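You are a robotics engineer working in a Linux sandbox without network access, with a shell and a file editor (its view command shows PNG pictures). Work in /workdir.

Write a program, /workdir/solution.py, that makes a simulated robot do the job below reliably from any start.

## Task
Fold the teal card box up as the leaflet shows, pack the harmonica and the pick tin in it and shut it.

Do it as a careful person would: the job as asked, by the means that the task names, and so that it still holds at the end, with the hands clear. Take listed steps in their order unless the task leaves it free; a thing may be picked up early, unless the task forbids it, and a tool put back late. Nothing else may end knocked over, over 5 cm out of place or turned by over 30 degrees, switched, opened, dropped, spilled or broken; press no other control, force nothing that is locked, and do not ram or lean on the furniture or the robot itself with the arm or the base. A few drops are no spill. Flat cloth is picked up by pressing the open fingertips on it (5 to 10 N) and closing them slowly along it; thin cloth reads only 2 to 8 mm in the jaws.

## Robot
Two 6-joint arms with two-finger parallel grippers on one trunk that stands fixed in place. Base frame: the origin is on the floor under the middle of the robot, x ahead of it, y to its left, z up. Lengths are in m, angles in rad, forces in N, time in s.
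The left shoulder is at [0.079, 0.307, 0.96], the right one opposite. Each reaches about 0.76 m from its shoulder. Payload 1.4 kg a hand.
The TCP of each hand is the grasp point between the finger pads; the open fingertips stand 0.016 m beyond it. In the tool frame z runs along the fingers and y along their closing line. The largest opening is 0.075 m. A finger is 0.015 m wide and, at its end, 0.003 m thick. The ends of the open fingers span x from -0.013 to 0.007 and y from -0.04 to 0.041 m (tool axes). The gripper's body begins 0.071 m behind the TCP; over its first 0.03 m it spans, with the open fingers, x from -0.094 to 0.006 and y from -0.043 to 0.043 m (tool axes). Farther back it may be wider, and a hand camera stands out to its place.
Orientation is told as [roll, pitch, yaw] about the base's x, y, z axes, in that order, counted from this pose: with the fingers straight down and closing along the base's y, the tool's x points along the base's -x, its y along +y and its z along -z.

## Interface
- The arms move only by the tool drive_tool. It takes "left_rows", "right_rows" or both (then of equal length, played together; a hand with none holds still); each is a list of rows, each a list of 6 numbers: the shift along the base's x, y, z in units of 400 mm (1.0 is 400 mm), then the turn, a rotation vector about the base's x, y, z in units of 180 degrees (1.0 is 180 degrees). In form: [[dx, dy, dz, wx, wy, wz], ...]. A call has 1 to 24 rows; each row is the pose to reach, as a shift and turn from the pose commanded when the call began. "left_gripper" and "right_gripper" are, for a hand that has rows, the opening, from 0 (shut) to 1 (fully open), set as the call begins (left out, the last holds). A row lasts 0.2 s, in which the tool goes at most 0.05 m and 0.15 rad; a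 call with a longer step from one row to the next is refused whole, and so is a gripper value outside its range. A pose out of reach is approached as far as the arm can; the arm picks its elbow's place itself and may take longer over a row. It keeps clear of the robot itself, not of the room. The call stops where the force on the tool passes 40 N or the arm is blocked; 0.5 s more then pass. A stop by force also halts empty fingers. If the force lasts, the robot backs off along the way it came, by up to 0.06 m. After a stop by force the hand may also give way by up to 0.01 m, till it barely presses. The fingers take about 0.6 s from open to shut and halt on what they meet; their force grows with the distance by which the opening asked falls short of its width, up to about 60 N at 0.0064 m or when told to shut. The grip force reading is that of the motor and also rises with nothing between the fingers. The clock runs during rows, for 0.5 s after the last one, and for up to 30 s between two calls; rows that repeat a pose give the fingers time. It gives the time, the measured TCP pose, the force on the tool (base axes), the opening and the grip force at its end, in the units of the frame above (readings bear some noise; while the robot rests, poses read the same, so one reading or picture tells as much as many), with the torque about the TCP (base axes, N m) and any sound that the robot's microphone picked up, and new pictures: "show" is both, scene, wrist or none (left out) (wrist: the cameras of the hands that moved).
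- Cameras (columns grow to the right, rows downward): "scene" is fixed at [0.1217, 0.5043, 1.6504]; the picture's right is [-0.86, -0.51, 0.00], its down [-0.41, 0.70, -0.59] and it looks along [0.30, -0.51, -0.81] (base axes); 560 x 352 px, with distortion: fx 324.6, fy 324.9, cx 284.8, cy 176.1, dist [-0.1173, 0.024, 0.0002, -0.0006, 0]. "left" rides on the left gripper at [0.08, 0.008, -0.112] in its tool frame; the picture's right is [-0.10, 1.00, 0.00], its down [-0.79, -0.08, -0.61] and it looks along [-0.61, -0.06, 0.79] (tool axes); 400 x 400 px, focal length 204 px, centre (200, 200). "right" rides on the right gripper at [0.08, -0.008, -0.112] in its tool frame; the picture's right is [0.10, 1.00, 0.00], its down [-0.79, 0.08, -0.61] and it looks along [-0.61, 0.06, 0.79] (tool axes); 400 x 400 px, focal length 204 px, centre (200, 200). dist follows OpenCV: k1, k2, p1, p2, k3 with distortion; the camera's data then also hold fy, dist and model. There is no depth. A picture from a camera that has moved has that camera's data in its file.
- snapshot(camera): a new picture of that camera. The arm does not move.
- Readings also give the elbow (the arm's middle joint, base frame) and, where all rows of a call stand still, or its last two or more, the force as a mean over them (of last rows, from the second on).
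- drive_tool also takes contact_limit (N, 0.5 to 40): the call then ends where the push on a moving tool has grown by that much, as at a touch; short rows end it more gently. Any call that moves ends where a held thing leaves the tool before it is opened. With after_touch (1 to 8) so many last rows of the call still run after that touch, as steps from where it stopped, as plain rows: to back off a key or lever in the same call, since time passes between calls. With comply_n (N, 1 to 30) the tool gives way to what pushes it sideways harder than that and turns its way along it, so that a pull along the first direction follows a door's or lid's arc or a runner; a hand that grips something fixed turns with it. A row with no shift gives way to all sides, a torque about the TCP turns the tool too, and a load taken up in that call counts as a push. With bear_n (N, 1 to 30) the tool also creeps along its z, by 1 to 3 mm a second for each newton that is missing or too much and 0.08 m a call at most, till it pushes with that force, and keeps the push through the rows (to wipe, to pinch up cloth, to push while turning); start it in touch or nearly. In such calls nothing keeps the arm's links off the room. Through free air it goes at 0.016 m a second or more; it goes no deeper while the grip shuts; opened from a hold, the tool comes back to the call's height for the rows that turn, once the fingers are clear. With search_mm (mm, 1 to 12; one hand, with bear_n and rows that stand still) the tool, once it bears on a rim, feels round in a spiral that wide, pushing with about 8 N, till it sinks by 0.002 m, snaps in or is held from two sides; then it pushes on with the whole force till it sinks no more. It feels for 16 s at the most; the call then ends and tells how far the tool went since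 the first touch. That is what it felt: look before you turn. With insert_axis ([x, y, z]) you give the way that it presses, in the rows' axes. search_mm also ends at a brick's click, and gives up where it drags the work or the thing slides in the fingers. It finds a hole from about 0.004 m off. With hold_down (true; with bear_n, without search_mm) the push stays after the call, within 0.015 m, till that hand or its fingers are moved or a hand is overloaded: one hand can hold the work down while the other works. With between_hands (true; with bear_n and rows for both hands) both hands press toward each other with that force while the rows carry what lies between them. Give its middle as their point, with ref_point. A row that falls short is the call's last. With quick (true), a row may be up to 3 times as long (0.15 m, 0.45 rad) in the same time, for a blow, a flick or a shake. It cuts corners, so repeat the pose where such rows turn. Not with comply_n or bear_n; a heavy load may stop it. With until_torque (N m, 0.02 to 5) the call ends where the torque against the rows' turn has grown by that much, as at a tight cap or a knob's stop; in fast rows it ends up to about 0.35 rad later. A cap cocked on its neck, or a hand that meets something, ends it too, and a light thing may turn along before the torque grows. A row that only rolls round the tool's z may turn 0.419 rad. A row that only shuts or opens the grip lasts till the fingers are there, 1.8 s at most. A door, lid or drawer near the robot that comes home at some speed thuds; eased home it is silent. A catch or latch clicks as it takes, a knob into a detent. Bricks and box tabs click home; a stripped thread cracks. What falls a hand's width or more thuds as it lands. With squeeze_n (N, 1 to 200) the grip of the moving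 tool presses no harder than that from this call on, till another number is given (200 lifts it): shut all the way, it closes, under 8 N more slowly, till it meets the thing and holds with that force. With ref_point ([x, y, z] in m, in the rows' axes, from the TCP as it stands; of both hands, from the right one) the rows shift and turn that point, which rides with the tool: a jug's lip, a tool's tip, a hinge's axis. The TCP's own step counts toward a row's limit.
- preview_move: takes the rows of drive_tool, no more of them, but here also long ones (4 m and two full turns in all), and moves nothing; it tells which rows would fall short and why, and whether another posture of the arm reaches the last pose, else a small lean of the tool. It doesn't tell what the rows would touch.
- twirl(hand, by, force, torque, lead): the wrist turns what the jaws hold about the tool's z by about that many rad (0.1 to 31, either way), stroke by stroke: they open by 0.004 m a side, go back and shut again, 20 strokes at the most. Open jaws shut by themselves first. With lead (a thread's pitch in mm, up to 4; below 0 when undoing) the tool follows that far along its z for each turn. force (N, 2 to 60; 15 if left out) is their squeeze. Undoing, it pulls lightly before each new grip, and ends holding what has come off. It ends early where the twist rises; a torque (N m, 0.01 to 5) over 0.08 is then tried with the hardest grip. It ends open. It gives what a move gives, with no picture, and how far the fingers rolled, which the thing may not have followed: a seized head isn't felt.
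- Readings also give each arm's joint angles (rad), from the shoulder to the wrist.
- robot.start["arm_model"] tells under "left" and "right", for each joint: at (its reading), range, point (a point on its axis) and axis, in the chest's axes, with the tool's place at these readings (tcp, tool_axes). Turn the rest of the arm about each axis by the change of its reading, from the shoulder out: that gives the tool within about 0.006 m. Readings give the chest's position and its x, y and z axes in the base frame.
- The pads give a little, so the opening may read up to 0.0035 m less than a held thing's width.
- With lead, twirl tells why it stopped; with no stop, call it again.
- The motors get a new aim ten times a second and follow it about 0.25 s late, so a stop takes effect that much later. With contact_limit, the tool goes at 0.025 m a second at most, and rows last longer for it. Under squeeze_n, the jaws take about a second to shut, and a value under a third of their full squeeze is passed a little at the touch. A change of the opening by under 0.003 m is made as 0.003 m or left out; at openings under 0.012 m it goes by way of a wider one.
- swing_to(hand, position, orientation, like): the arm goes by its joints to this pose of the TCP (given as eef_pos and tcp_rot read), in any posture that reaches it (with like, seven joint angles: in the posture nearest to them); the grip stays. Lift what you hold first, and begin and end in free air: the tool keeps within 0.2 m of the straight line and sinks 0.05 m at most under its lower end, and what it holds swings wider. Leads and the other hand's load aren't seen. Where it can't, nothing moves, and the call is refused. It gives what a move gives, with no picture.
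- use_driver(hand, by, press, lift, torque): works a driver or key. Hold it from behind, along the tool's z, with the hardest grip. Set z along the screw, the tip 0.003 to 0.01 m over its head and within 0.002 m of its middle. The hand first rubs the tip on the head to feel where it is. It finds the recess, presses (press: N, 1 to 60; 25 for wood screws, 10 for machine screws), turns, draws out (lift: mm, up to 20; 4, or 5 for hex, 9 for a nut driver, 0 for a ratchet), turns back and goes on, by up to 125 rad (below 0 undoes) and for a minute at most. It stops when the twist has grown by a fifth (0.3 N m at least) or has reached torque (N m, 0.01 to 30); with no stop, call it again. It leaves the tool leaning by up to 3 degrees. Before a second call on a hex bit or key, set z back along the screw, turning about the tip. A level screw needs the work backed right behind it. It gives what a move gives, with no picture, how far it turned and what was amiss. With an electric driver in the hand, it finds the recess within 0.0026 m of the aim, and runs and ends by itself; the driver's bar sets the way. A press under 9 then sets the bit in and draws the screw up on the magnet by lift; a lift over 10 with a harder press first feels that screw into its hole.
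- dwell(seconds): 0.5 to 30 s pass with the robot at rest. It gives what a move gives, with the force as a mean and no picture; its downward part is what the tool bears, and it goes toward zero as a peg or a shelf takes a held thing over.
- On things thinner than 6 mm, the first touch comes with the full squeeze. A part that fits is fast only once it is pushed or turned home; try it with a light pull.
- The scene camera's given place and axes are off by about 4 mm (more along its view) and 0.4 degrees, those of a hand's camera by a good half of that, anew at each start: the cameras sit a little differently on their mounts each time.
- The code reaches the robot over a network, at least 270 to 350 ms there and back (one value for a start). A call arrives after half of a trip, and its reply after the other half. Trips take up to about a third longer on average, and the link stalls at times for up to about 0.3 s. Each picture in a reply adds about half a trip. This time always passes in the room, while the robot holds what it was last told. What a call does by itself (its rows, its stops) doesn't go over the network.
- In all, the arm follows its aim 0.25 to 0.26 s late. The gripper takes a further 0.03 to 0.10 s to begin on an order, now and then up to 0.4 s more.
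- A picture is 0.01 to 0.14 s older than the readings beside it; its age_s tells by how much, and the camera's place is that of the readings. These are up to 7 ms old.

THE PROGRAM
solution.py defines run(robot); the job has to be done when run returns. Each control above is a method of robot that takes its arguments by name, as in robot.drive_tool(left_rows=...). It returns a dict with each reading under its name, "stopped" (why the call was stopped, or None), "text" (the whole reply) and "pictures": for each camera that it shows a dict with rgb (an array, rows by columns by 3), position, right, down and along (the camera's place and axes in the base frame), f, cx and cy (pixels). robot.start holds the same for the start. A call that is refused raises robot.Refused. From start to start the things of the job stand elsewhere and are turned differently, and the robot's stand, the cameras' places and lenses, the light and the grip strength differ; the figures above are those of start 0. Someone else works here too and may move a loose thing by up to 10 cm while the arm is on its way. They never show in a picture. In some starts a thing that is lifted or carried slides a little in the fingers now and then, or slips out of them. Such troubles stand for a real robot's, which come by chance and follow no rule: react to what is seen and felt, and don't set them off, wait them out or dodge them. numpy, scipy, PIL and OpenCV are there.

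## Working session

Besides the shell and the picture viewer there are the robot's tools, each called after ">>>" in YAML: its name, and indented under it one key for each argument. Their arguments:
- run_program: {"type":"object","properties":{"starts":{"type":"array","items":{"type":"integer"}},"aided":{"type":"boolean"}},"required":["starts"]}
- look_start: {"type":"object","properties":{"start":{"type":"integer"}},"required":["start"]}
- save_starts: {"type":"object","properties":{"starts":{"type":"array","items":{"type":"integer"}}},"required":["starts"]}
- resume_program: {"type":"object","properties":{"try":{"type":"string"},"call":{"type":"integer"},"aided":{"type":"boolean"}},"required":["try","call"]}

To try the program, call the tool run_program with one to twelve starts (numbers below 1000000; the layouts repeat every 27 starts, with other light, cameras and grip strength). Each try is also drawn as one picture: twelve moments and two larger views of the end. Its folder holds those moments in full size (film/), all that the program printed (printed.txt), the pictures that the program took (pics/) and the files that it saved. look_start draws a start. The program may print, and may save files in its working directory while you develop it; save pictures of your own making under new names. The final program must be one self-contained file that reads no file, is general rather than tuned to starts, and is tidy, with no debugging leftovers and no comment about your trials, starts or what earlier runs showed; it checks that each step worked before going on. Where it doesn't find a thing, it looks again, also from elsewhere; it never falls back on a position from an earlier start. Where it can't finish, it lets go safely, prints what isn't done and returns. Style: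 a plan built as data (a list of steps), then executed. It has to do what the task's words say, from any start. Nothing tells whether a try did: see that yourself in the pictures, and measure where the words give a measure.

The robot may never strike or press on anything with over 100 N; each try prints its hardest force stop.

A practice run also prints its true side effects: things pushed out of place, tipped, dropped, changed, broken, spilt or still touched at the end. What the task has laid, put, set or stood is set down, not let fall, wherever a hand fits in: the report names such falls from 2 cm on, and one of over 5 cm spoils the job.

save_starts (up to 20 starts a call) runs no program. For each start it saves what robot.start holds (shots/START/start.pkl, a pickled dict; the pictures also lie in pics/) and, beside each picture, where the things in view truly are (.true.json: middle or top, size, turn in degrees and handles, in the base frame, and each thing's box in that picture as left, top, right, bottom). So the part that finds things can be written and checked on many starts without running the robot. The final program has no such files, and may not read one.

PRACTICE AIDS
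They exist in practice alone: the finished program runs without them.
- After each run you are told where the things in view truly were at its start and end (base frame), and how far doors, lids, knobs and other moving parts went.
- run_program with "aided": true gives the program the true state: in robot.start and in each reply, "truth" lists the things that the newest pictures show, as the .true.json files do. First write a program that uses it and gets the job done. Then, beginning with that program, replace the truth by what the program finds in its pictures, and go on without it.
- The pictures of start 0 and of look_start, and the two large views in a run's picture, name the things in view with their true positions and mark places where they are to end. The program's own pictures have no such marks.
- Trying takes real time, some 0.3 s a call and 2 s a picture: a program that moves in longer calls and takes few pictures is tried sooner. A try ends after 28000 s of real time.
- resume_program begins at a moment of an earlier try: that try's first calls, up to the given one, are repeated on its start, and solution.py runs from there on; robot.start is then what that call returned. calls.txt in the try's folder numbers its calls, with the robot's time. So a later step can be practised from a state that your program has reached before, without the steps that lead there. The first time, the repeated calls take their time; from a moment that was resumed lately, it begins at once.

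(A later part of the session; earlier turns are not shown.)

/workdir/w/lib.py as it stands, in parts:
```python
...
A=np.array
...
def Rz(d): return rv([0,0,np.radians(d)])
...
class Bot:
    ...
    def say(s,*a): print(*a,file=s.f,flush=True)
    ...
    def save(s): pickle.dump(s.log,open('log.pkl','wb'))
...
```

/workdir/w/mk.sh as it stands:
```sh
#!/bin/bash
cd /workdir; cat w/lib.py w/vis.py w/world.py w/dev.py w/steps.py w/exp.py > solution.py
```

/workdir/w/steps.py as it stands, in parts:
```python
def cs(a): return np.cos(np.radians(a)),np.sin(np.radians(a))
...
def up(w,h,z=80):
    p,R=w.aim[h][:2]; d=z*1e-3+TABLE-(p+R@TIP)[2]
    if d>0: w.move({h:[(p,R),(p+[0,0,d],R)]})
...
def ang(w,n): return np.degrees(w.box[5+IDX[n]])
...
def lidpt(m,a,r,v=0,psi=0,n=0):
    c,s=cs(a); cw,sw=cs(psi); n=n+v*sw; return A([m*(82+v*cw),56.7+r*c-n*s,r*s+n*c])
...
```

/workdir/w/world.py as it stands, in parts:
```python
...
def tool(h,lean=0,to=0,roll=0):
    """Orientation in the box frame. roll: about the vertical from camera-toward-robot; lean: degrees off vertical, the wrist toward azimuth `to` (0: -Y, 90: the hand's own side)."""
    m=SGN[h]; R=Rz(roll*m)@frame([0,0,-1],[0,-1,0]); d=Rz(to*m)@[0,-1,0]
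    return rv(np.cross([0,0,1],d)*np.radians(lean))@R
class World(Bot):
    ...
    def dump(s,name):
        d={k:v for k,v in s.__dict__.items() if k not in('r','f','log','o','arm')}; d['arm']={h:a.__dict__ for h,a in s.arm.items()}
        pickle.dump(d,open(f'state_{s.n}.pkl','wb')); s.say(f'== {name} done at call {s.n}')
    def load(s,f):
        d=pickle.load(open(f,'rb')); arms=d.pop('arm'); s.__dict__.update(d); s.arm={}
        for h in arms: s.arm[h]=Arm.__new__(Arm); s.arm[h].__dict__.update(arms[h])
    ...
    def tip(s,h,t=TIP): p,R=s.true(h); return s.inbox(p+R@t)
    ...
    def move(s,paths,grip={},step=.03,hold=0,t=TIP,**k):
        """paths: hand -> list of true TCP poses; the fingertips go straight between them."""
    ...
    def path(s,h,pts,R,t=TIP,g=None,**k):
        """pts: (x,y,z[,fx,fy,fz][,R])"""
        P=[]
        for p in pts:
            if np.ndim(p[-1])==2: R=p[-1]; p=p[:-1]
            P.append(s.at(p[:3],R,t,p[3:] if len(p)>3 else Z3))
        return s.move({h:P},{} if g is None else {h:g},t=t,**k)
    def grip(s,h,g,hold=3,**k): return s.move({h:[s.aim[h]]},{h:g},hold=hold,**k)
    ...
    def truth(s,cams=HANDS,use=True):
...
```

View /workdir/w/m.png

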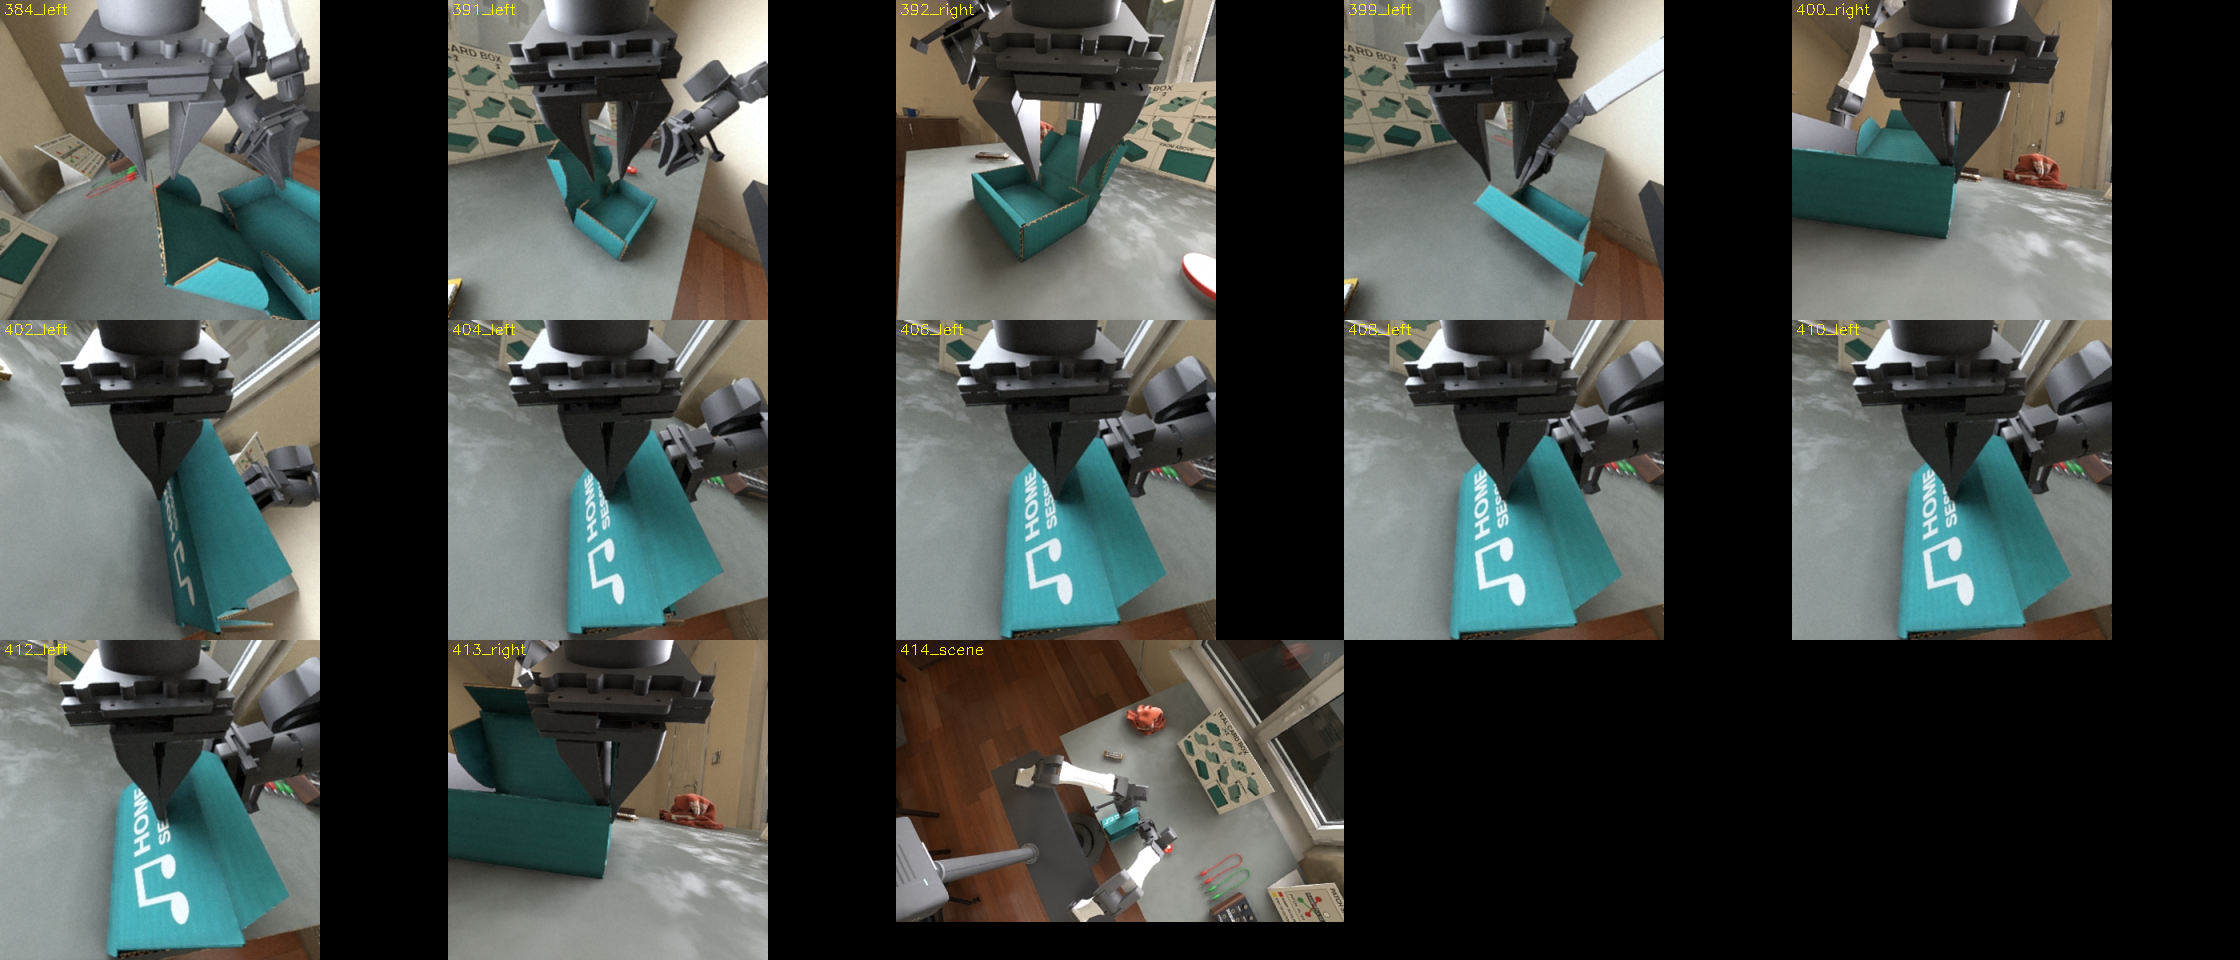

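```bash
cd /workdir; python3 - <<'E'
import cv2,numpy as np
a=cv2.imread('runs/045_start3/pics/396_right.png')[::-1,::-1][60:260,220:400]
b=cv2.imread('runs/046_start3/pics/413_right.png')[::-1,::-1][40:240,0:180]
im=np.hstack([cv2.resize(x,None,fx=5,fy=5,interpolation=cv2.INTER_CUBIC) for x in (a,b)])
cv2.imwrite('w/m.png',np.clip((im/255.)**.7*255,0,255).astype('u1'))
import pickle
L=pickle.load(open('runs/046_start3/log.pkl','rb'))
for t in L[-1][1]['alltruth'].values():
    if 'wing' in t['name'] or 'lid' in t['name']: print(t)
E
```

```text
{'name': 'teal card box lid', 'centre': [0.381, -0.024, 0.846], 'moves': 'turns', 'axis': [1.0, -0.01, 0.0], 'pivot': [0.381, -0.003, 0.798], 'now': 23.1, 'shut_open': [90.0, 0.0]}
{'name': 'teal card box lid flap', 'centre': [0.38, -0.064, 0.895], 'handles': [[0.38, -0.075, 0.897]], 'moves': 'turns', 'axis': [1.0, -0.01, 0.0], 'pivot': [0.38, -0.045, 0.893], 'now': 58.5, 'shut_open': [90.0, 0.0]}
{'name': 'teal card box right lid wing', 'centre': [0.464, -0.042, 0.841], 'handles': [[0.466, -0.059, 0.846]], 'moves': 'turns', 'axis': [0.0, 0.4, -0.92], 'pivot': [0.463, -0.025, 0.846], 'now': 82.6, 'shut_open': [90.0, 0.0]}
{'name': 'teal card box left lid wing', 'centre': [0.296, -0.039, 0.841], 'handles': [[0.295, -0.057, 0.846]], 'moves': 'turns', 'axis': [0.0, -0.4, 0.92], 'pivot': [0.299, -0.023, 0.846], 'now': 83.4, 'shut_open': [90.0, 0.0]}
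```

View /workdir/w/m.png

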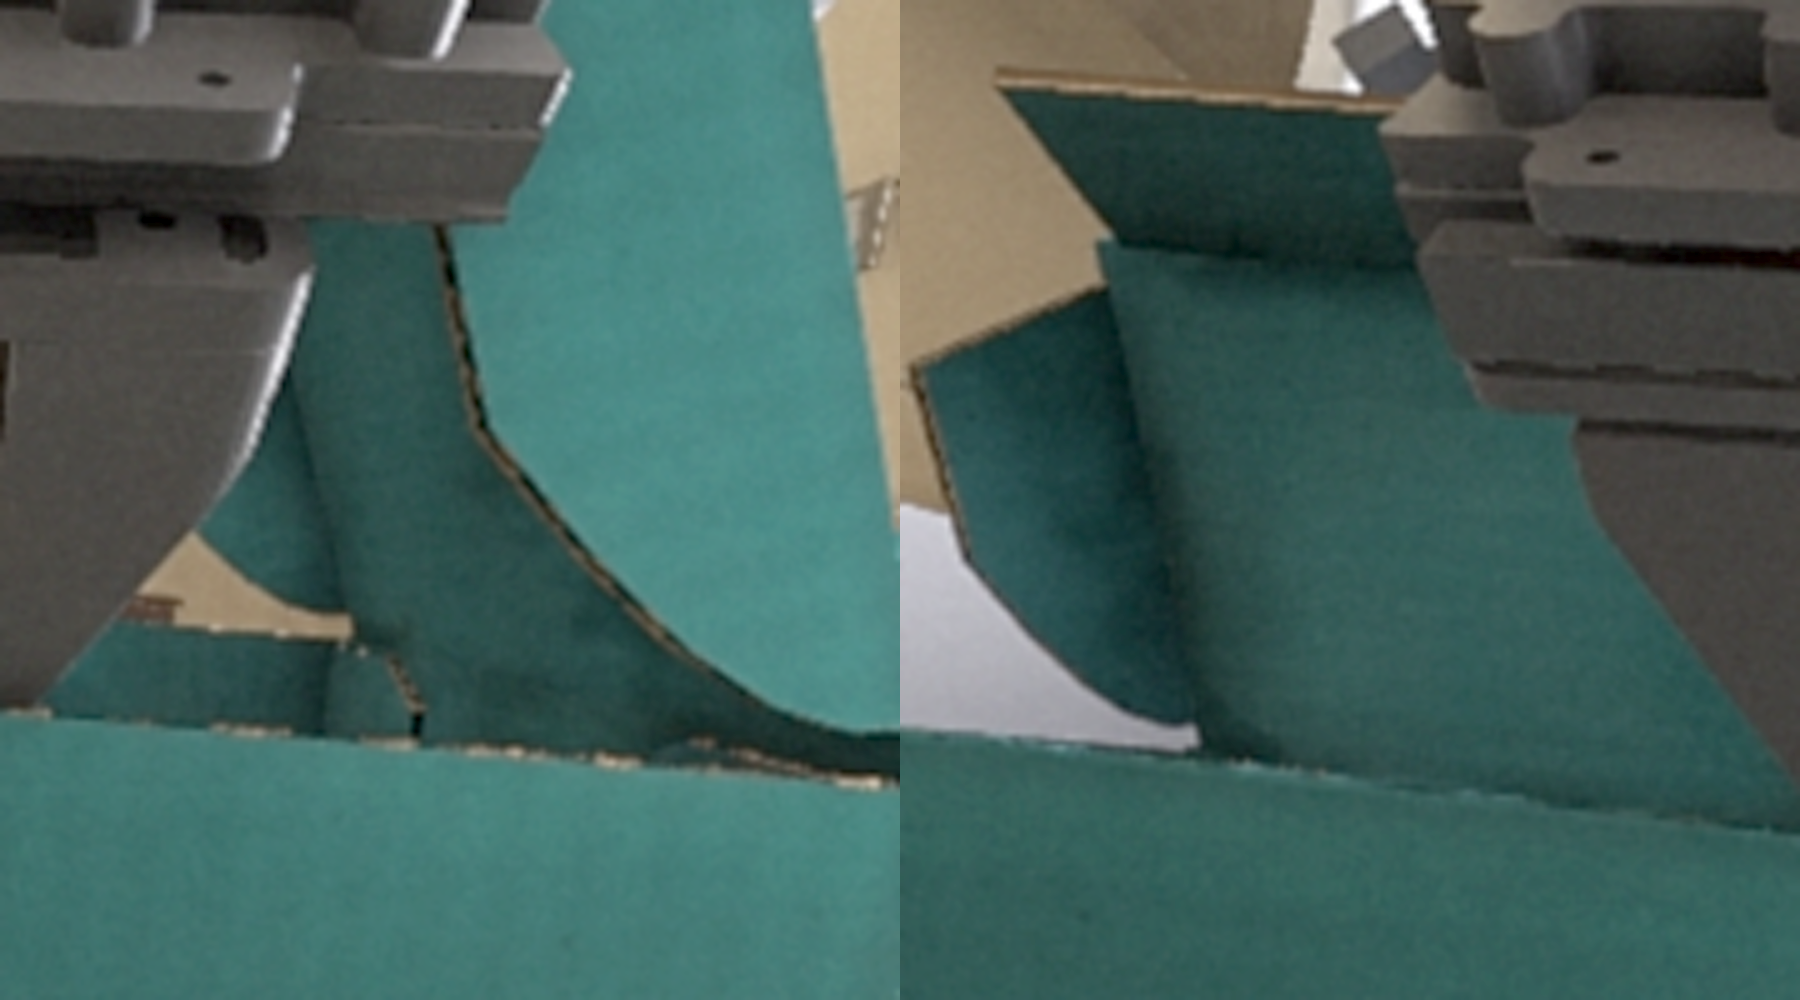

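```bash
cd /workdir; cat >> w/steps.py <<'E'
def pinch_flap(w,h,X=0):
    a=ang(w,'bw'); R=Rz(-90)@tool(h,90-a,90,0); T=lambda g:A([-.002,g*.0375,.016])
    def P(r,n,F=0): p=lidpt(1,a,r,n=n); c,s=cs(a); return (X,p[1],p[2],0,-F*c,-F*s)
    g=.4; up(w,h,200); w.path(h,[(X,200,200),P(195,-3)],R,T(g),g=g); w.truth([h])
    w.path(h,[P(150,-3,6),P(122,-3,4)],R,T(g),step=.015); w.truth([h])
    w.path(h,[P(116,-1,0)],R,T(0),g=0,hold=20); w.truth([h])
    w.path(h,[P(116,-3,0)],R,T(.65),g=.65,hold=2); w.truth([h]); w.path(h,[P(185,-3)],R,T(.65)); w.truth([h])
def shut(w):
    h,o='left','right'; O=lambda a:Rz(-90)@tool(h,a,90,0); a0=ang(w,'bw'); X=0
    t=A([-.002,-.003,.016])
    def back(a,F,n=0):
        P=lidpt(1,a,138,n=-n); c,s=cs(a); return (X,P[1],P[2],0,-F*s,F*c,O(np.interp(a,(45,90),(48,25))))
    def over(b,F,V,u=90):
        c,s=cs(b); return (X,56.7-u*c+s,47.3+u*s+c,0,-F,-V,O(np.interp(b,(25,60),(10,20))))
    w.path(h,[back(a0,0,25)[:2]+(130,O(48)),back(a0,0,15)],None,t,g=0); w.truth([h])
    w.path(h,[back(a,1.5) for a in np.linspace(a0+5,90,4)],None,t,step=.02); w.truth([h])
    for b,F,V in ((75,3,2),(65,2,4)):
        w.path(h,[over(b,F,V)],None,t,step=.015); w.truth([h]); w.say('   tip',np.round(w.tip(h,t)))
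    w.dump('over')
    p,R=w.aim[o][:2]; w.move({o:[(p,R)]}); w.grip(o,.3); w.truth([h]); w.move({o:[(p-R[:,2]*.1,R)]}); w.truth()
    for b,F,V in ((55,1,5),(45,0,5),(32,0,4),(20,0,4),(10,0,4),(0,0,5),(0,0,10)):
        w.path(h,[over(b,F,V)],None,t,step=.015); w.truth(); w.say('   tip',np.round(w.tip(h,t)))
    w.dump('down')
    w.grip(h,0,20); w.path(h,[over(0,0,0),over(30,0,0),(X,0,160,O(10))],None,t,step=.01); w.truth()
E
cat > w/exp.py <<'E'
def run(robot):
    w=World(robot); w.load('/workdir/runs/046_start3/state_333.pkl')
    pinch_flap(w,'left'); w.dump('pinched')
    shut(w); w.truth(['right','scene'])
    w.save()
E
w/mk.sh
```

```text
(no output)
```

>>> resume_program:
  try: "046_start3"
  call: 333
  aided: true

```text
start 3: the program crashed; ended at 581 s after 28 calls; force stops 0; side effects: gift box lid is still touched; picture: runs/047_start3/film.png
truly, at the start (base frame, m): teal card box middle [0.485, -0.059, 0.751], turned -90.0 degrees; harmonica middle [0.492, 0.273, 0.76], turned 141.0 degrees; teal card box inside top [0.487, -0.059, 0.753], turned -90.0 degrees; pick tin middle [0.522, -0.254, 0.759], turned -83.0 degrees; teal card box right front ear middle [0.402, -0.168, 0.751], turned to -0.0 degrees (shut 90.0, open 0.0); red plug middle [0.612, -0.483, 0.757], turned 90.0 degrees; red plug middle [0.612, -0.441, 0.757], turned 90.0 degrees; green plug middle [0.612, -0.524, 0.757], turned 90.0 degrees; green plug middle [0.612, -0.566, 0.757], turned 90.0 degrees
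truly, at the end (base frame, m): teal card box middle [0.394, -0.276, 0.751], turned 12.0 degrees; harmonica middle [0.492, 0.273, 0.76], turned 141.0 degrees; teal card box inside top [0.394, -0.274, 0.753], turned 12.0 degrees; pick tin middle [0.522, -0.254, 0.759], turned -83.0 degrees; teal card box right lid wing middle [0.458, -0.168, 0.846], turned to 82.6 degrees (shut 90.0, open 0.0); teal card box lid flap middle [0.37, -0.161, 0.898], turned to 60.2 degrees (shut 90.0, open 0.0); teal card box lid middle [0.373, -0.172, 0.836], turned to 11.0 degrees (shut 90.0, open 0.0); teal card box right back ear middle [0.441, -0.211, 0.774], turned to 88.4 degrees (shut 90.0, open 0.0); teal card box left lid wing middle [0.293, -0.203, 0.846], turned to 83.3 degrees (shut 90.0, open 0.0); teal card box back wall middle [0.38, -0.207, 0.771], turned to 53.7 degrees (shut 90.0, open 0.0); teal card box right side middle [0.478, -0.258, 0.775], turned to 91.6 degrees (shut 90.0, open 0.0); teal card box left back ear middle [0.324, -0.235, 0.775], turned to 86.6 degrees (shut 90.0, open 0.0); teal card box wall top middle [0.405, -0.328, 0.799], turned to 90.3 degrees (shut 90.0, open 0.0); teal card box inner wall middle [0.405, -0.325, 0.775], turned to 88.8 degrees (shut 90.0, open 0.0); teal card box front wall middle [0.406, -0.332, 0.775], turned to 89.4 degrees (shut 90.0, open 0.0); teal card box left side middle [0.309, -0.294, 0.775], turned to 89.2 degrees (shut 90.0, open 0.0)
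truly, parts that move: teal card box right front ear turns from 90 (shut) to 0 (open) degrees: -0 at the start, -0 to -0 on the way, -0 at the end; teal card box right side turns from 90 (shut) to 0 (open) degrees: 89.4 at the start, 89.4 to 91.6 on the way, 91.6 at the end; teal card box wall top turns from 90 (shut) to 0 (open) degrees: 90.9 at the start, 90 to 90.9 on the way, 90.3 at the end; teal card box inner wall turns from 90 (shut) to 0 (open) degrees: 89.7 at the start, 88.8 to 89.7 on the way, 88.8 at the end; teal card box front wall turns from 90 (shut) to 0 (open) degrees: 89.5 at the start, 89.4 to 90 on the way, 89.4 at the end; teal card box lid flap turns from 90 (shut) to 0 (open) degrees: 58.5 at the start, 58.5 to 60.2 on the way, 60.2 at the end; teal card box right back ear turns from 90 (shut) to 0 (open) degrees: 86.1 at the start, 85.8 to 88.5 on the way, 88.4 at the end; teal card box left lid wing turns from 90 (shut) to 0 (open) degrees: 83.5 at the start, 83.3 to 83.5 on the way, 83.3 at the end
Traceback (most recent call last):
  File "solution.py", line 639, in run
    shut(w); w.truth(['right','scene'])
    ~~~~^^^
  File "solution.py", line 633, in shut
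    w.path(h,[over(b,F,V)],None,t,step=.015); w.truth(); w.say('   tip',np.round(w.tip(h,t)))
    ~~~~~~^^^^^^^^^^^^^^^^^^^^^^^^^^^^^^^^^^
  File "solution.py", line 360, in path
    return s.move({h:P},{} if g is None else {h:g},t=t,**k)
           ~~~~~~^^^^^^^^^^^^^^^^^^^^^^^^^^^^^^^^^^^^^^^^^^
  File "solution.py", line 448, in move
    return _move(s,paths,grip,**k)
  File "solution.py", line 353, in move
    return s.rows({h:s.toread(h,v+[v[-1]]*hold) for h,v in out.items()},grip,**k)
           ~~~~~~^^^^^^^^^^^^^^^^^^^^^^^^^^^^^^^^^^^^^^^^^^^^^^^^^^^^^^^^^^^^^^^^
  File "solution.py", line 82, in rows
    if 'out of reach' in o['text']: s.save(); raise RuntimeError('stopped')
                                              ^^^^^^^^^^^^^^^^^^^^^^^^^^^^^
RuntimeError: stopped
```

```bash
cd /workdir; w/L
```

```text
/workdir/runs/047_start3
#334 l -4,190,145 e -4,2,0 F 1,0,2 w30.0 
   T rs=92 lf=58 wt=90 iw=89 fw=89 llw=83 bw=44 rlw=83 lfe=90 lbe=86 ls=89 ([0.381, -0.058, 0.751], -1.0, 0)
#336 l -3,130,117 e -0,-1,28 F 1,4,9 w30.3 
   T lf=60 rs=92 l=3 wt=90 fw=89 llw=83 rlw=83 bw=63 lbe=88 ls=89 ([0.38, -0.059, 0.751], -1.0, 0)
#338 l -3,140,82 e -3,0,1 F 0,1,0 w0.0 
   T lf=60 rs=92 wt=90 iw=89 fw=89 llw=83 rlw=83 bw=48 lbe=86 ls=89 ([0.38, -0.059, 0.751], -1.0, 0)
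#340 l -4,126,91 e -4,1,-5 F 0,0,-1 w48.6 
   T rs=92 l=2 lf=60 wt=90 fw=89 llw=83 rlw=83 bw=65 lbe=88 ls=89 ([0.38, -0.059, 0.751], -1.0, 0)
#342 l -2,174,142 e -2,-1,-2 F -0,-1,-2 w48.6 
   T lf=60 rs=92 wt=90 iw=89 fw=89 llw=83 rlw=83 bw=46 lfe=90 lbe=86 ls=89 ([0.38, -0.059, 0.751], -1.0, 0)
== pinched done at call 343
#344 l -1,168,89 e -1,3,2 F 1,0,1 w0.0 
   T lf=60 rs=92 wt=90 iw=89 fw=89 llw=83 rlw=83 bw=46 lfe=90 lbe=86 ls=89 ([0.38, -0.058, 0.751], -1.0, 0)
#346 l 0,57,139 e -0,5,-2 F -6,4,-1 w0.0 
   T lf=60 rs=92 l=5 wt=90 iw=89 fw=89 rlw=83 llw=83 bw=87 lbe=89 ls=89 ([0.38, -0.058, 0.751], -1.0, 0)
#348 l -0,33,134 e -0,7,2 F 0,3,-1 w0.0 
   T lf=60 rs=92 l=16 rlw=83 wt=90 iw=89 fw=89 llw=83 bw=90 ls=89 ([0.38, -0.058, 0.751], -1.0, 0)
   tip [ -0.  30. 135.]
#350 l -3,27,118 e -1,7,2 F 4,-1,1 w0.0 
   T lf=60 l=22 rs=92 rlw=83 wt=90 iw=89 fw=89 llw=83 bw=90 ls=89 ([0.38, -0.059, 0.751], -1.0, 0)
   tip [ -3.  25. 119.]
== over done at call 351
#352 r 86,-20,38 e 9,1,12 F 2,-1,0 w2.0 
#353 r 84,-21,34 e 7,1,7 F -0,-1,1 w22.0 
   T lf=60 rs=92 l=10 rlw=83 bw=65 llw=83 iw=89 wt=90 fw=89 lfe=90 ls=89 ([0.386, -0.136, 0.751], 4.0, 0)
#355 r 68,-29,81 e -0,1,-6 F -0,0,-1 w22.0 
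   T lf=60 l=10 rs=92 wt=90 rlw=83 llw=83 iw=89 fw=89 bw=58 lbe=87 lfe=90 ls=89 rbe=88 ([0.375, -0.153, 0.751], 0.0, 0)
  !! hands 17 0 [-105.   -3.  -54.]
#358 l -4,19,100 e -1,4,3 F -4,6,0 w0.0 
   T rlw=83 lf=60 l=10 rbe=88 llw=83 rs=92 bw=56 lbe=87 wt=90 iw=89 fw=89 ls=89 ([0.373, -0.261, 0.751], 1.0, 0)
   tip [  0. 124. 101.]
  !! hands -17 0 [ -29.    2. -125.]
  !! reach left [  2. 108. 135.] 3.6 [0.86 1.3  0.24 1.38 1.4  0.87]
  !! reach left [ -0.  55. 130.] 33.1 [0.92 1.15 0.61 1.11 1.43 0.96]
  !! reach left [ -2.   1. 126.] 62.8 [0.98 1.17 0.62 1.03 1.46 1.04]
#361 l -3,118,99 e 3,106,23 F -2,5,2 w0.0  left hand out of reach, approached as far as the arm can: row 2 (row 2: the arm can't take that pose from this posture; short by 0.012 m and 0.0 rad)
           ~~~~~~^^^^^^^^^^^^^^^^^^^^^^^^^^^^^^^^^^^^^^^^^^
  File "solution.py", line 448, in move
    return _move(s,paths,grip,**k)
  File "solution.py", line 353, in move
    return s.rows({h:s.toread(h,v+[v[-1]]*hold) for h,v in out.items()},grip,**k)
           ~~~~~~^^^^^^^^^^^^^^^^^^^^^^^^^^^^^^^^^^^^^^^^^^^^^^^^^^^^^^^^^^^^^^^^
  File "solution.py", line 82, in rows
    if 'out of reach' in o['text']: s.save(); raise RuntimeError('stopped')
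```

```bash
cd /workdir && ls w && wc -l w/*.py && cat w/lib.py
```

```text
L
a.py
b.py
c.py
cal.pkl
dev.py
exp.py
ik.py
k.py
lib.py
lib0.py
m.png
mk.sh
mont.py
s0.png
steps.py
vis.py
world.py
   10 w/a.py
   16 w/b.py
   24 w/c.py
   40 w/dev.py
    5 w/exp.py
    7 w/ik.py
   15 w/k.py
  108 w/lib.py
   14 w/lib0.py
   14 w/mont.py
  186 w/steps.py
  166 w/vis.py
  135 w/world.py
  740 total
import numpy as np, cv2, json, pickle, os, time
from scipy.spatial.transform import Rotation as Rot
from scipy.optimize import least_squares
np.set_printoptions(precision=4,suppress=True,linewidth=200)
R0=np.diag([-1.,1,-1])
A=np.array
def rpy2R(r): return Rot.from_euler('xyz',r).as_matrix()@R0
def R2rpy(R): return Rot.from_matrix(R@R0).as_euler('xyz')
def rv(v): return cv2.Rodrigues(np.array(v,float))[0]
def lg(R): return Rot.from_matrix(R).as_rotvec()
def Rz(d): return rv([0,0,np.radians(d)])
def Rx(d): return rv([np.radians(d),0,0])
def Ry(d): return rv([0,np.radians(d),0])
def unit(v): v=np.array(v,float); return v/np.linalg.norm(v)
def frame(z,x):
    z=unit(z); y=unit(np.cross(z,x)); return np.c_[np.cross(y,z),y,z]
def ray(p,uv):
    uv=np.array(uv,float).reshape(-1,1,2)
    K=np.array([[p['f'],0,p['cx']],[0,p.get('fy',p['f']),p['cy']],[0,0,1.]])
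    n=cv2.undistortPoints(uv,K,np.array(p.get('dist',np.zeros(5)),float)).reshape(-1,2)
    return n[:,:1]*p['right']+n[:,1:]*p['down']+p['along']
def onz(p,uv,z):
    d=ray(p,uv); return p['position']+d*((z-p['position'][2])/d[:,2:])
class Kin:
    def __init__(s,m,chest):
        k=[0,1,3,4,5,6]
        s.at=A(m['at'])[k]; s.rng=A(m['range'])[k]; s.pt=A(m['point'])[k]+chest; s.ax=A([unit(a) for a in A(m['axis'])[k]])
        s.p=A(m['tcp'])+chest; s.R=Rot.from_matrix(A(m['tool_axes']).T).as_matrix()
    def fk(s,q,jac=False):
        R=np.eye(3); t=np.zeros(3); ax=[]; pt=[]
        for i in range(6):
            ax.append(R@s.ax[i]); pt.append(R@s.pt[i]+t)
            r=rv(s.ax[i]*(q[i]-s.at[i])); t=t+R@(s.pt[i]-r@s.pt[i]); R=R@r
        p=R@s.p+t
        if jac:
            ax=A(ax); return p,R@s.R,np.r_[np.cross(ax,p-A(pt)).T,ax.T]
        return p,R@s.R
    def ik(s,p,R,q):
        q=A(q,float)
        for _ in range(60):
            pp,RR,J=s.fk(q,True); e=np.r_[p-pp,lg(R@RR.T)*.2]; J=J*A([1,1,1,.2,.2,.2])[:,None]
            if np.linalg.norm(e)<1e-5: break
            d=np.linalg.solve(J.T@J+1e-4*np.eye(6),J.T@e); d*=min(1,.4/abs(d).max())
            q=np.clip(q+d,s.rng[:,0],s.rng[:,1])
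        return q,np.linalg.norm(e)
class Bot:
    def __init__(s,robot,cmd=None):
        s.r=robot; s.o=robot.start; s.log=[]
        s.cmd=cmd or {h:s.pose(h) for h in('left','right')}
        s.f=open('log.txt','w'); s.n=0
    def say(s,*a): print(*a,file=s.f,flush=True)
    def pose(s,h): return A(s.o[h+'_eef_pos']),rpy2R(s.o[h+'_tcp_rot'])
    def take(s,o,what=''):
        s.o=o; s.n+=1
        s.log.append((what,o,dict(s.cmd)))
        extra=[l for l in o['text'].split('\n') if not l.startswith(('left_','right_','chest','time:')) and 'joints allow' not in l]
        m=f"#{s.n} t={o['time']} "
        for h in('left','right'):
            if h in what:
                p,R=s.pose(h)
                m+=f"{h[0]} {np.round(p*1e3,1).tolist()} e{np.round((p-s.cmd[h][0])*1e3,1).tolist()} {np.degrees(np.linalg.norm(lg(R@s.cmd[h][1].T))):.1f}d F{o[h+'_wrist_force']} w{o[h+'_width']*1e3:.1f} "
        s.say(m.replace(', ',','),*extra)
        return o
    def save(s): pickle.dump(s.log,open('log.pkl','wb'))
    def swing(s,h,p,R,**k):
        try: o=s.r.swing_to(hand=h,position=[float(x) for x in p],orientation=[float(x) for x in R2rpy(R)],**k)
        except s.r.Refused as e: s.say('refused',h,p,e); return None
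        s.cmd[h]=(A(p,float),R); return s.take(o,'swing '+h)
    def snap(s,c):
        o=s.r.snapshot(camera=c); s.n+=1; s.log.append(('snap',{**s.o,**o},dict(s.cmd))); s.say(f'#{s.n} snap',c); return o
    def rows(s,paths,grip={},**k):
        n=max(len(v) for v in paths.values())
        for i in range(0,n,24):
            kw=dict(k)
            if i+24<n: kw.pop('show',None)
            for h,v in paths.items():
                v=(list(v)+[v[-1]]*n)[:n][i:i+24]; p0,Q=s.cmd[h]
                kw[h+'_rows']=[[float(x) for x in np.r_[(p-p0)/.4,lg(R@Q.T)/np.pi]] for p,R in v]
                if h in grip: kw[h+'_gripper']=float(grip[h])
                s.cmd[h]=v[-1]
            o=s.take(s.r.drive_tool(**kw),'drive '+' '.join(paths))
            if 'out of reach' in o['text']: s.save(); raise RuntimeError('stopped')
            if o['stopped']:
                for h in s.cmd: s.cmd[h]=s.pose(h)
                s.aim={h:s.true(h) for h in s.cmd}
                break
        return o
    def line(s,a,b,step=.03,rstep=.12):
        w=lg(b[1]@a[1].T); n=int(max(1,np.ceil(np.linalg.norm(b[0]-a[0])/step),np.ceil(np.linalg.norm(w)/rstep)))
        return [(a[0]+(b[0]-a[0])*i/n,rv(w*i/n)@a[1]) for i in range(1,n+1)]
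    def go(s,h,p=None,R=None,d=None,step=.03,g=None,hold=0,**k):
        a=s.cmd[h]; p=a[0] if p is None else A(p,float); R=a[1] if R is None else R
        if d is not None: p=p+A(d)
        v=s.line(a,(p,R),step); v+=[v[-1]]*hold
        return s.rows({h:v},{} if g is None else {h:g},**k)
def camR(p): return Rot.from_matrix(np.c_[p['right'],p['down'],p['along']]).as_matrix()
def project(p,P,pos=None,R=None):
    c=(A(P)-(p['position'] if pos is None else pos))@(camR(p) if R is None else R)
    n=c[...,:2]/np.maximum(c[...,2:],1e-3)
    if 'dist' in p:
        k1,k2,p1,p2,k3=p['dist']; x,y=n[...,0],n[...,1]; r=x*x+y*y; rc=np.minimum(r,2); g=1+k1*rc+k2*rc*rc+k3*rc**3
        n=np.stack([x*g+2*p1*x*y+p2*(r+2*x*x),y*g+p1*(r+2*y*y)+2*p2*x*y],-1)
    return n*A([p['f'],p.get('fy',p['f'])])+A([p['cx'],p['cy']])
def angles(b,cam='scene',only=None):
    o=b.r.snapshot(camera=cam); b.n+=1; b.log.append(('snap',{**b.o,**o},dict(b.cmd)))
    d={''.join(w[0] for w in t['name'].split()[3:]):round(t['now']) for t in o.get('truth',[]) if 'now' in t}
    bx=[(t['centre'],t['yaw'],t['tilt']) for t in o.get('truth',[]) if t['name']=='teal card box']
    b.say(f'#{b.n} {cam}',' '.join(f'{k}={v}' for k,v in d.items() if v or k==only),*bx); return d
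```

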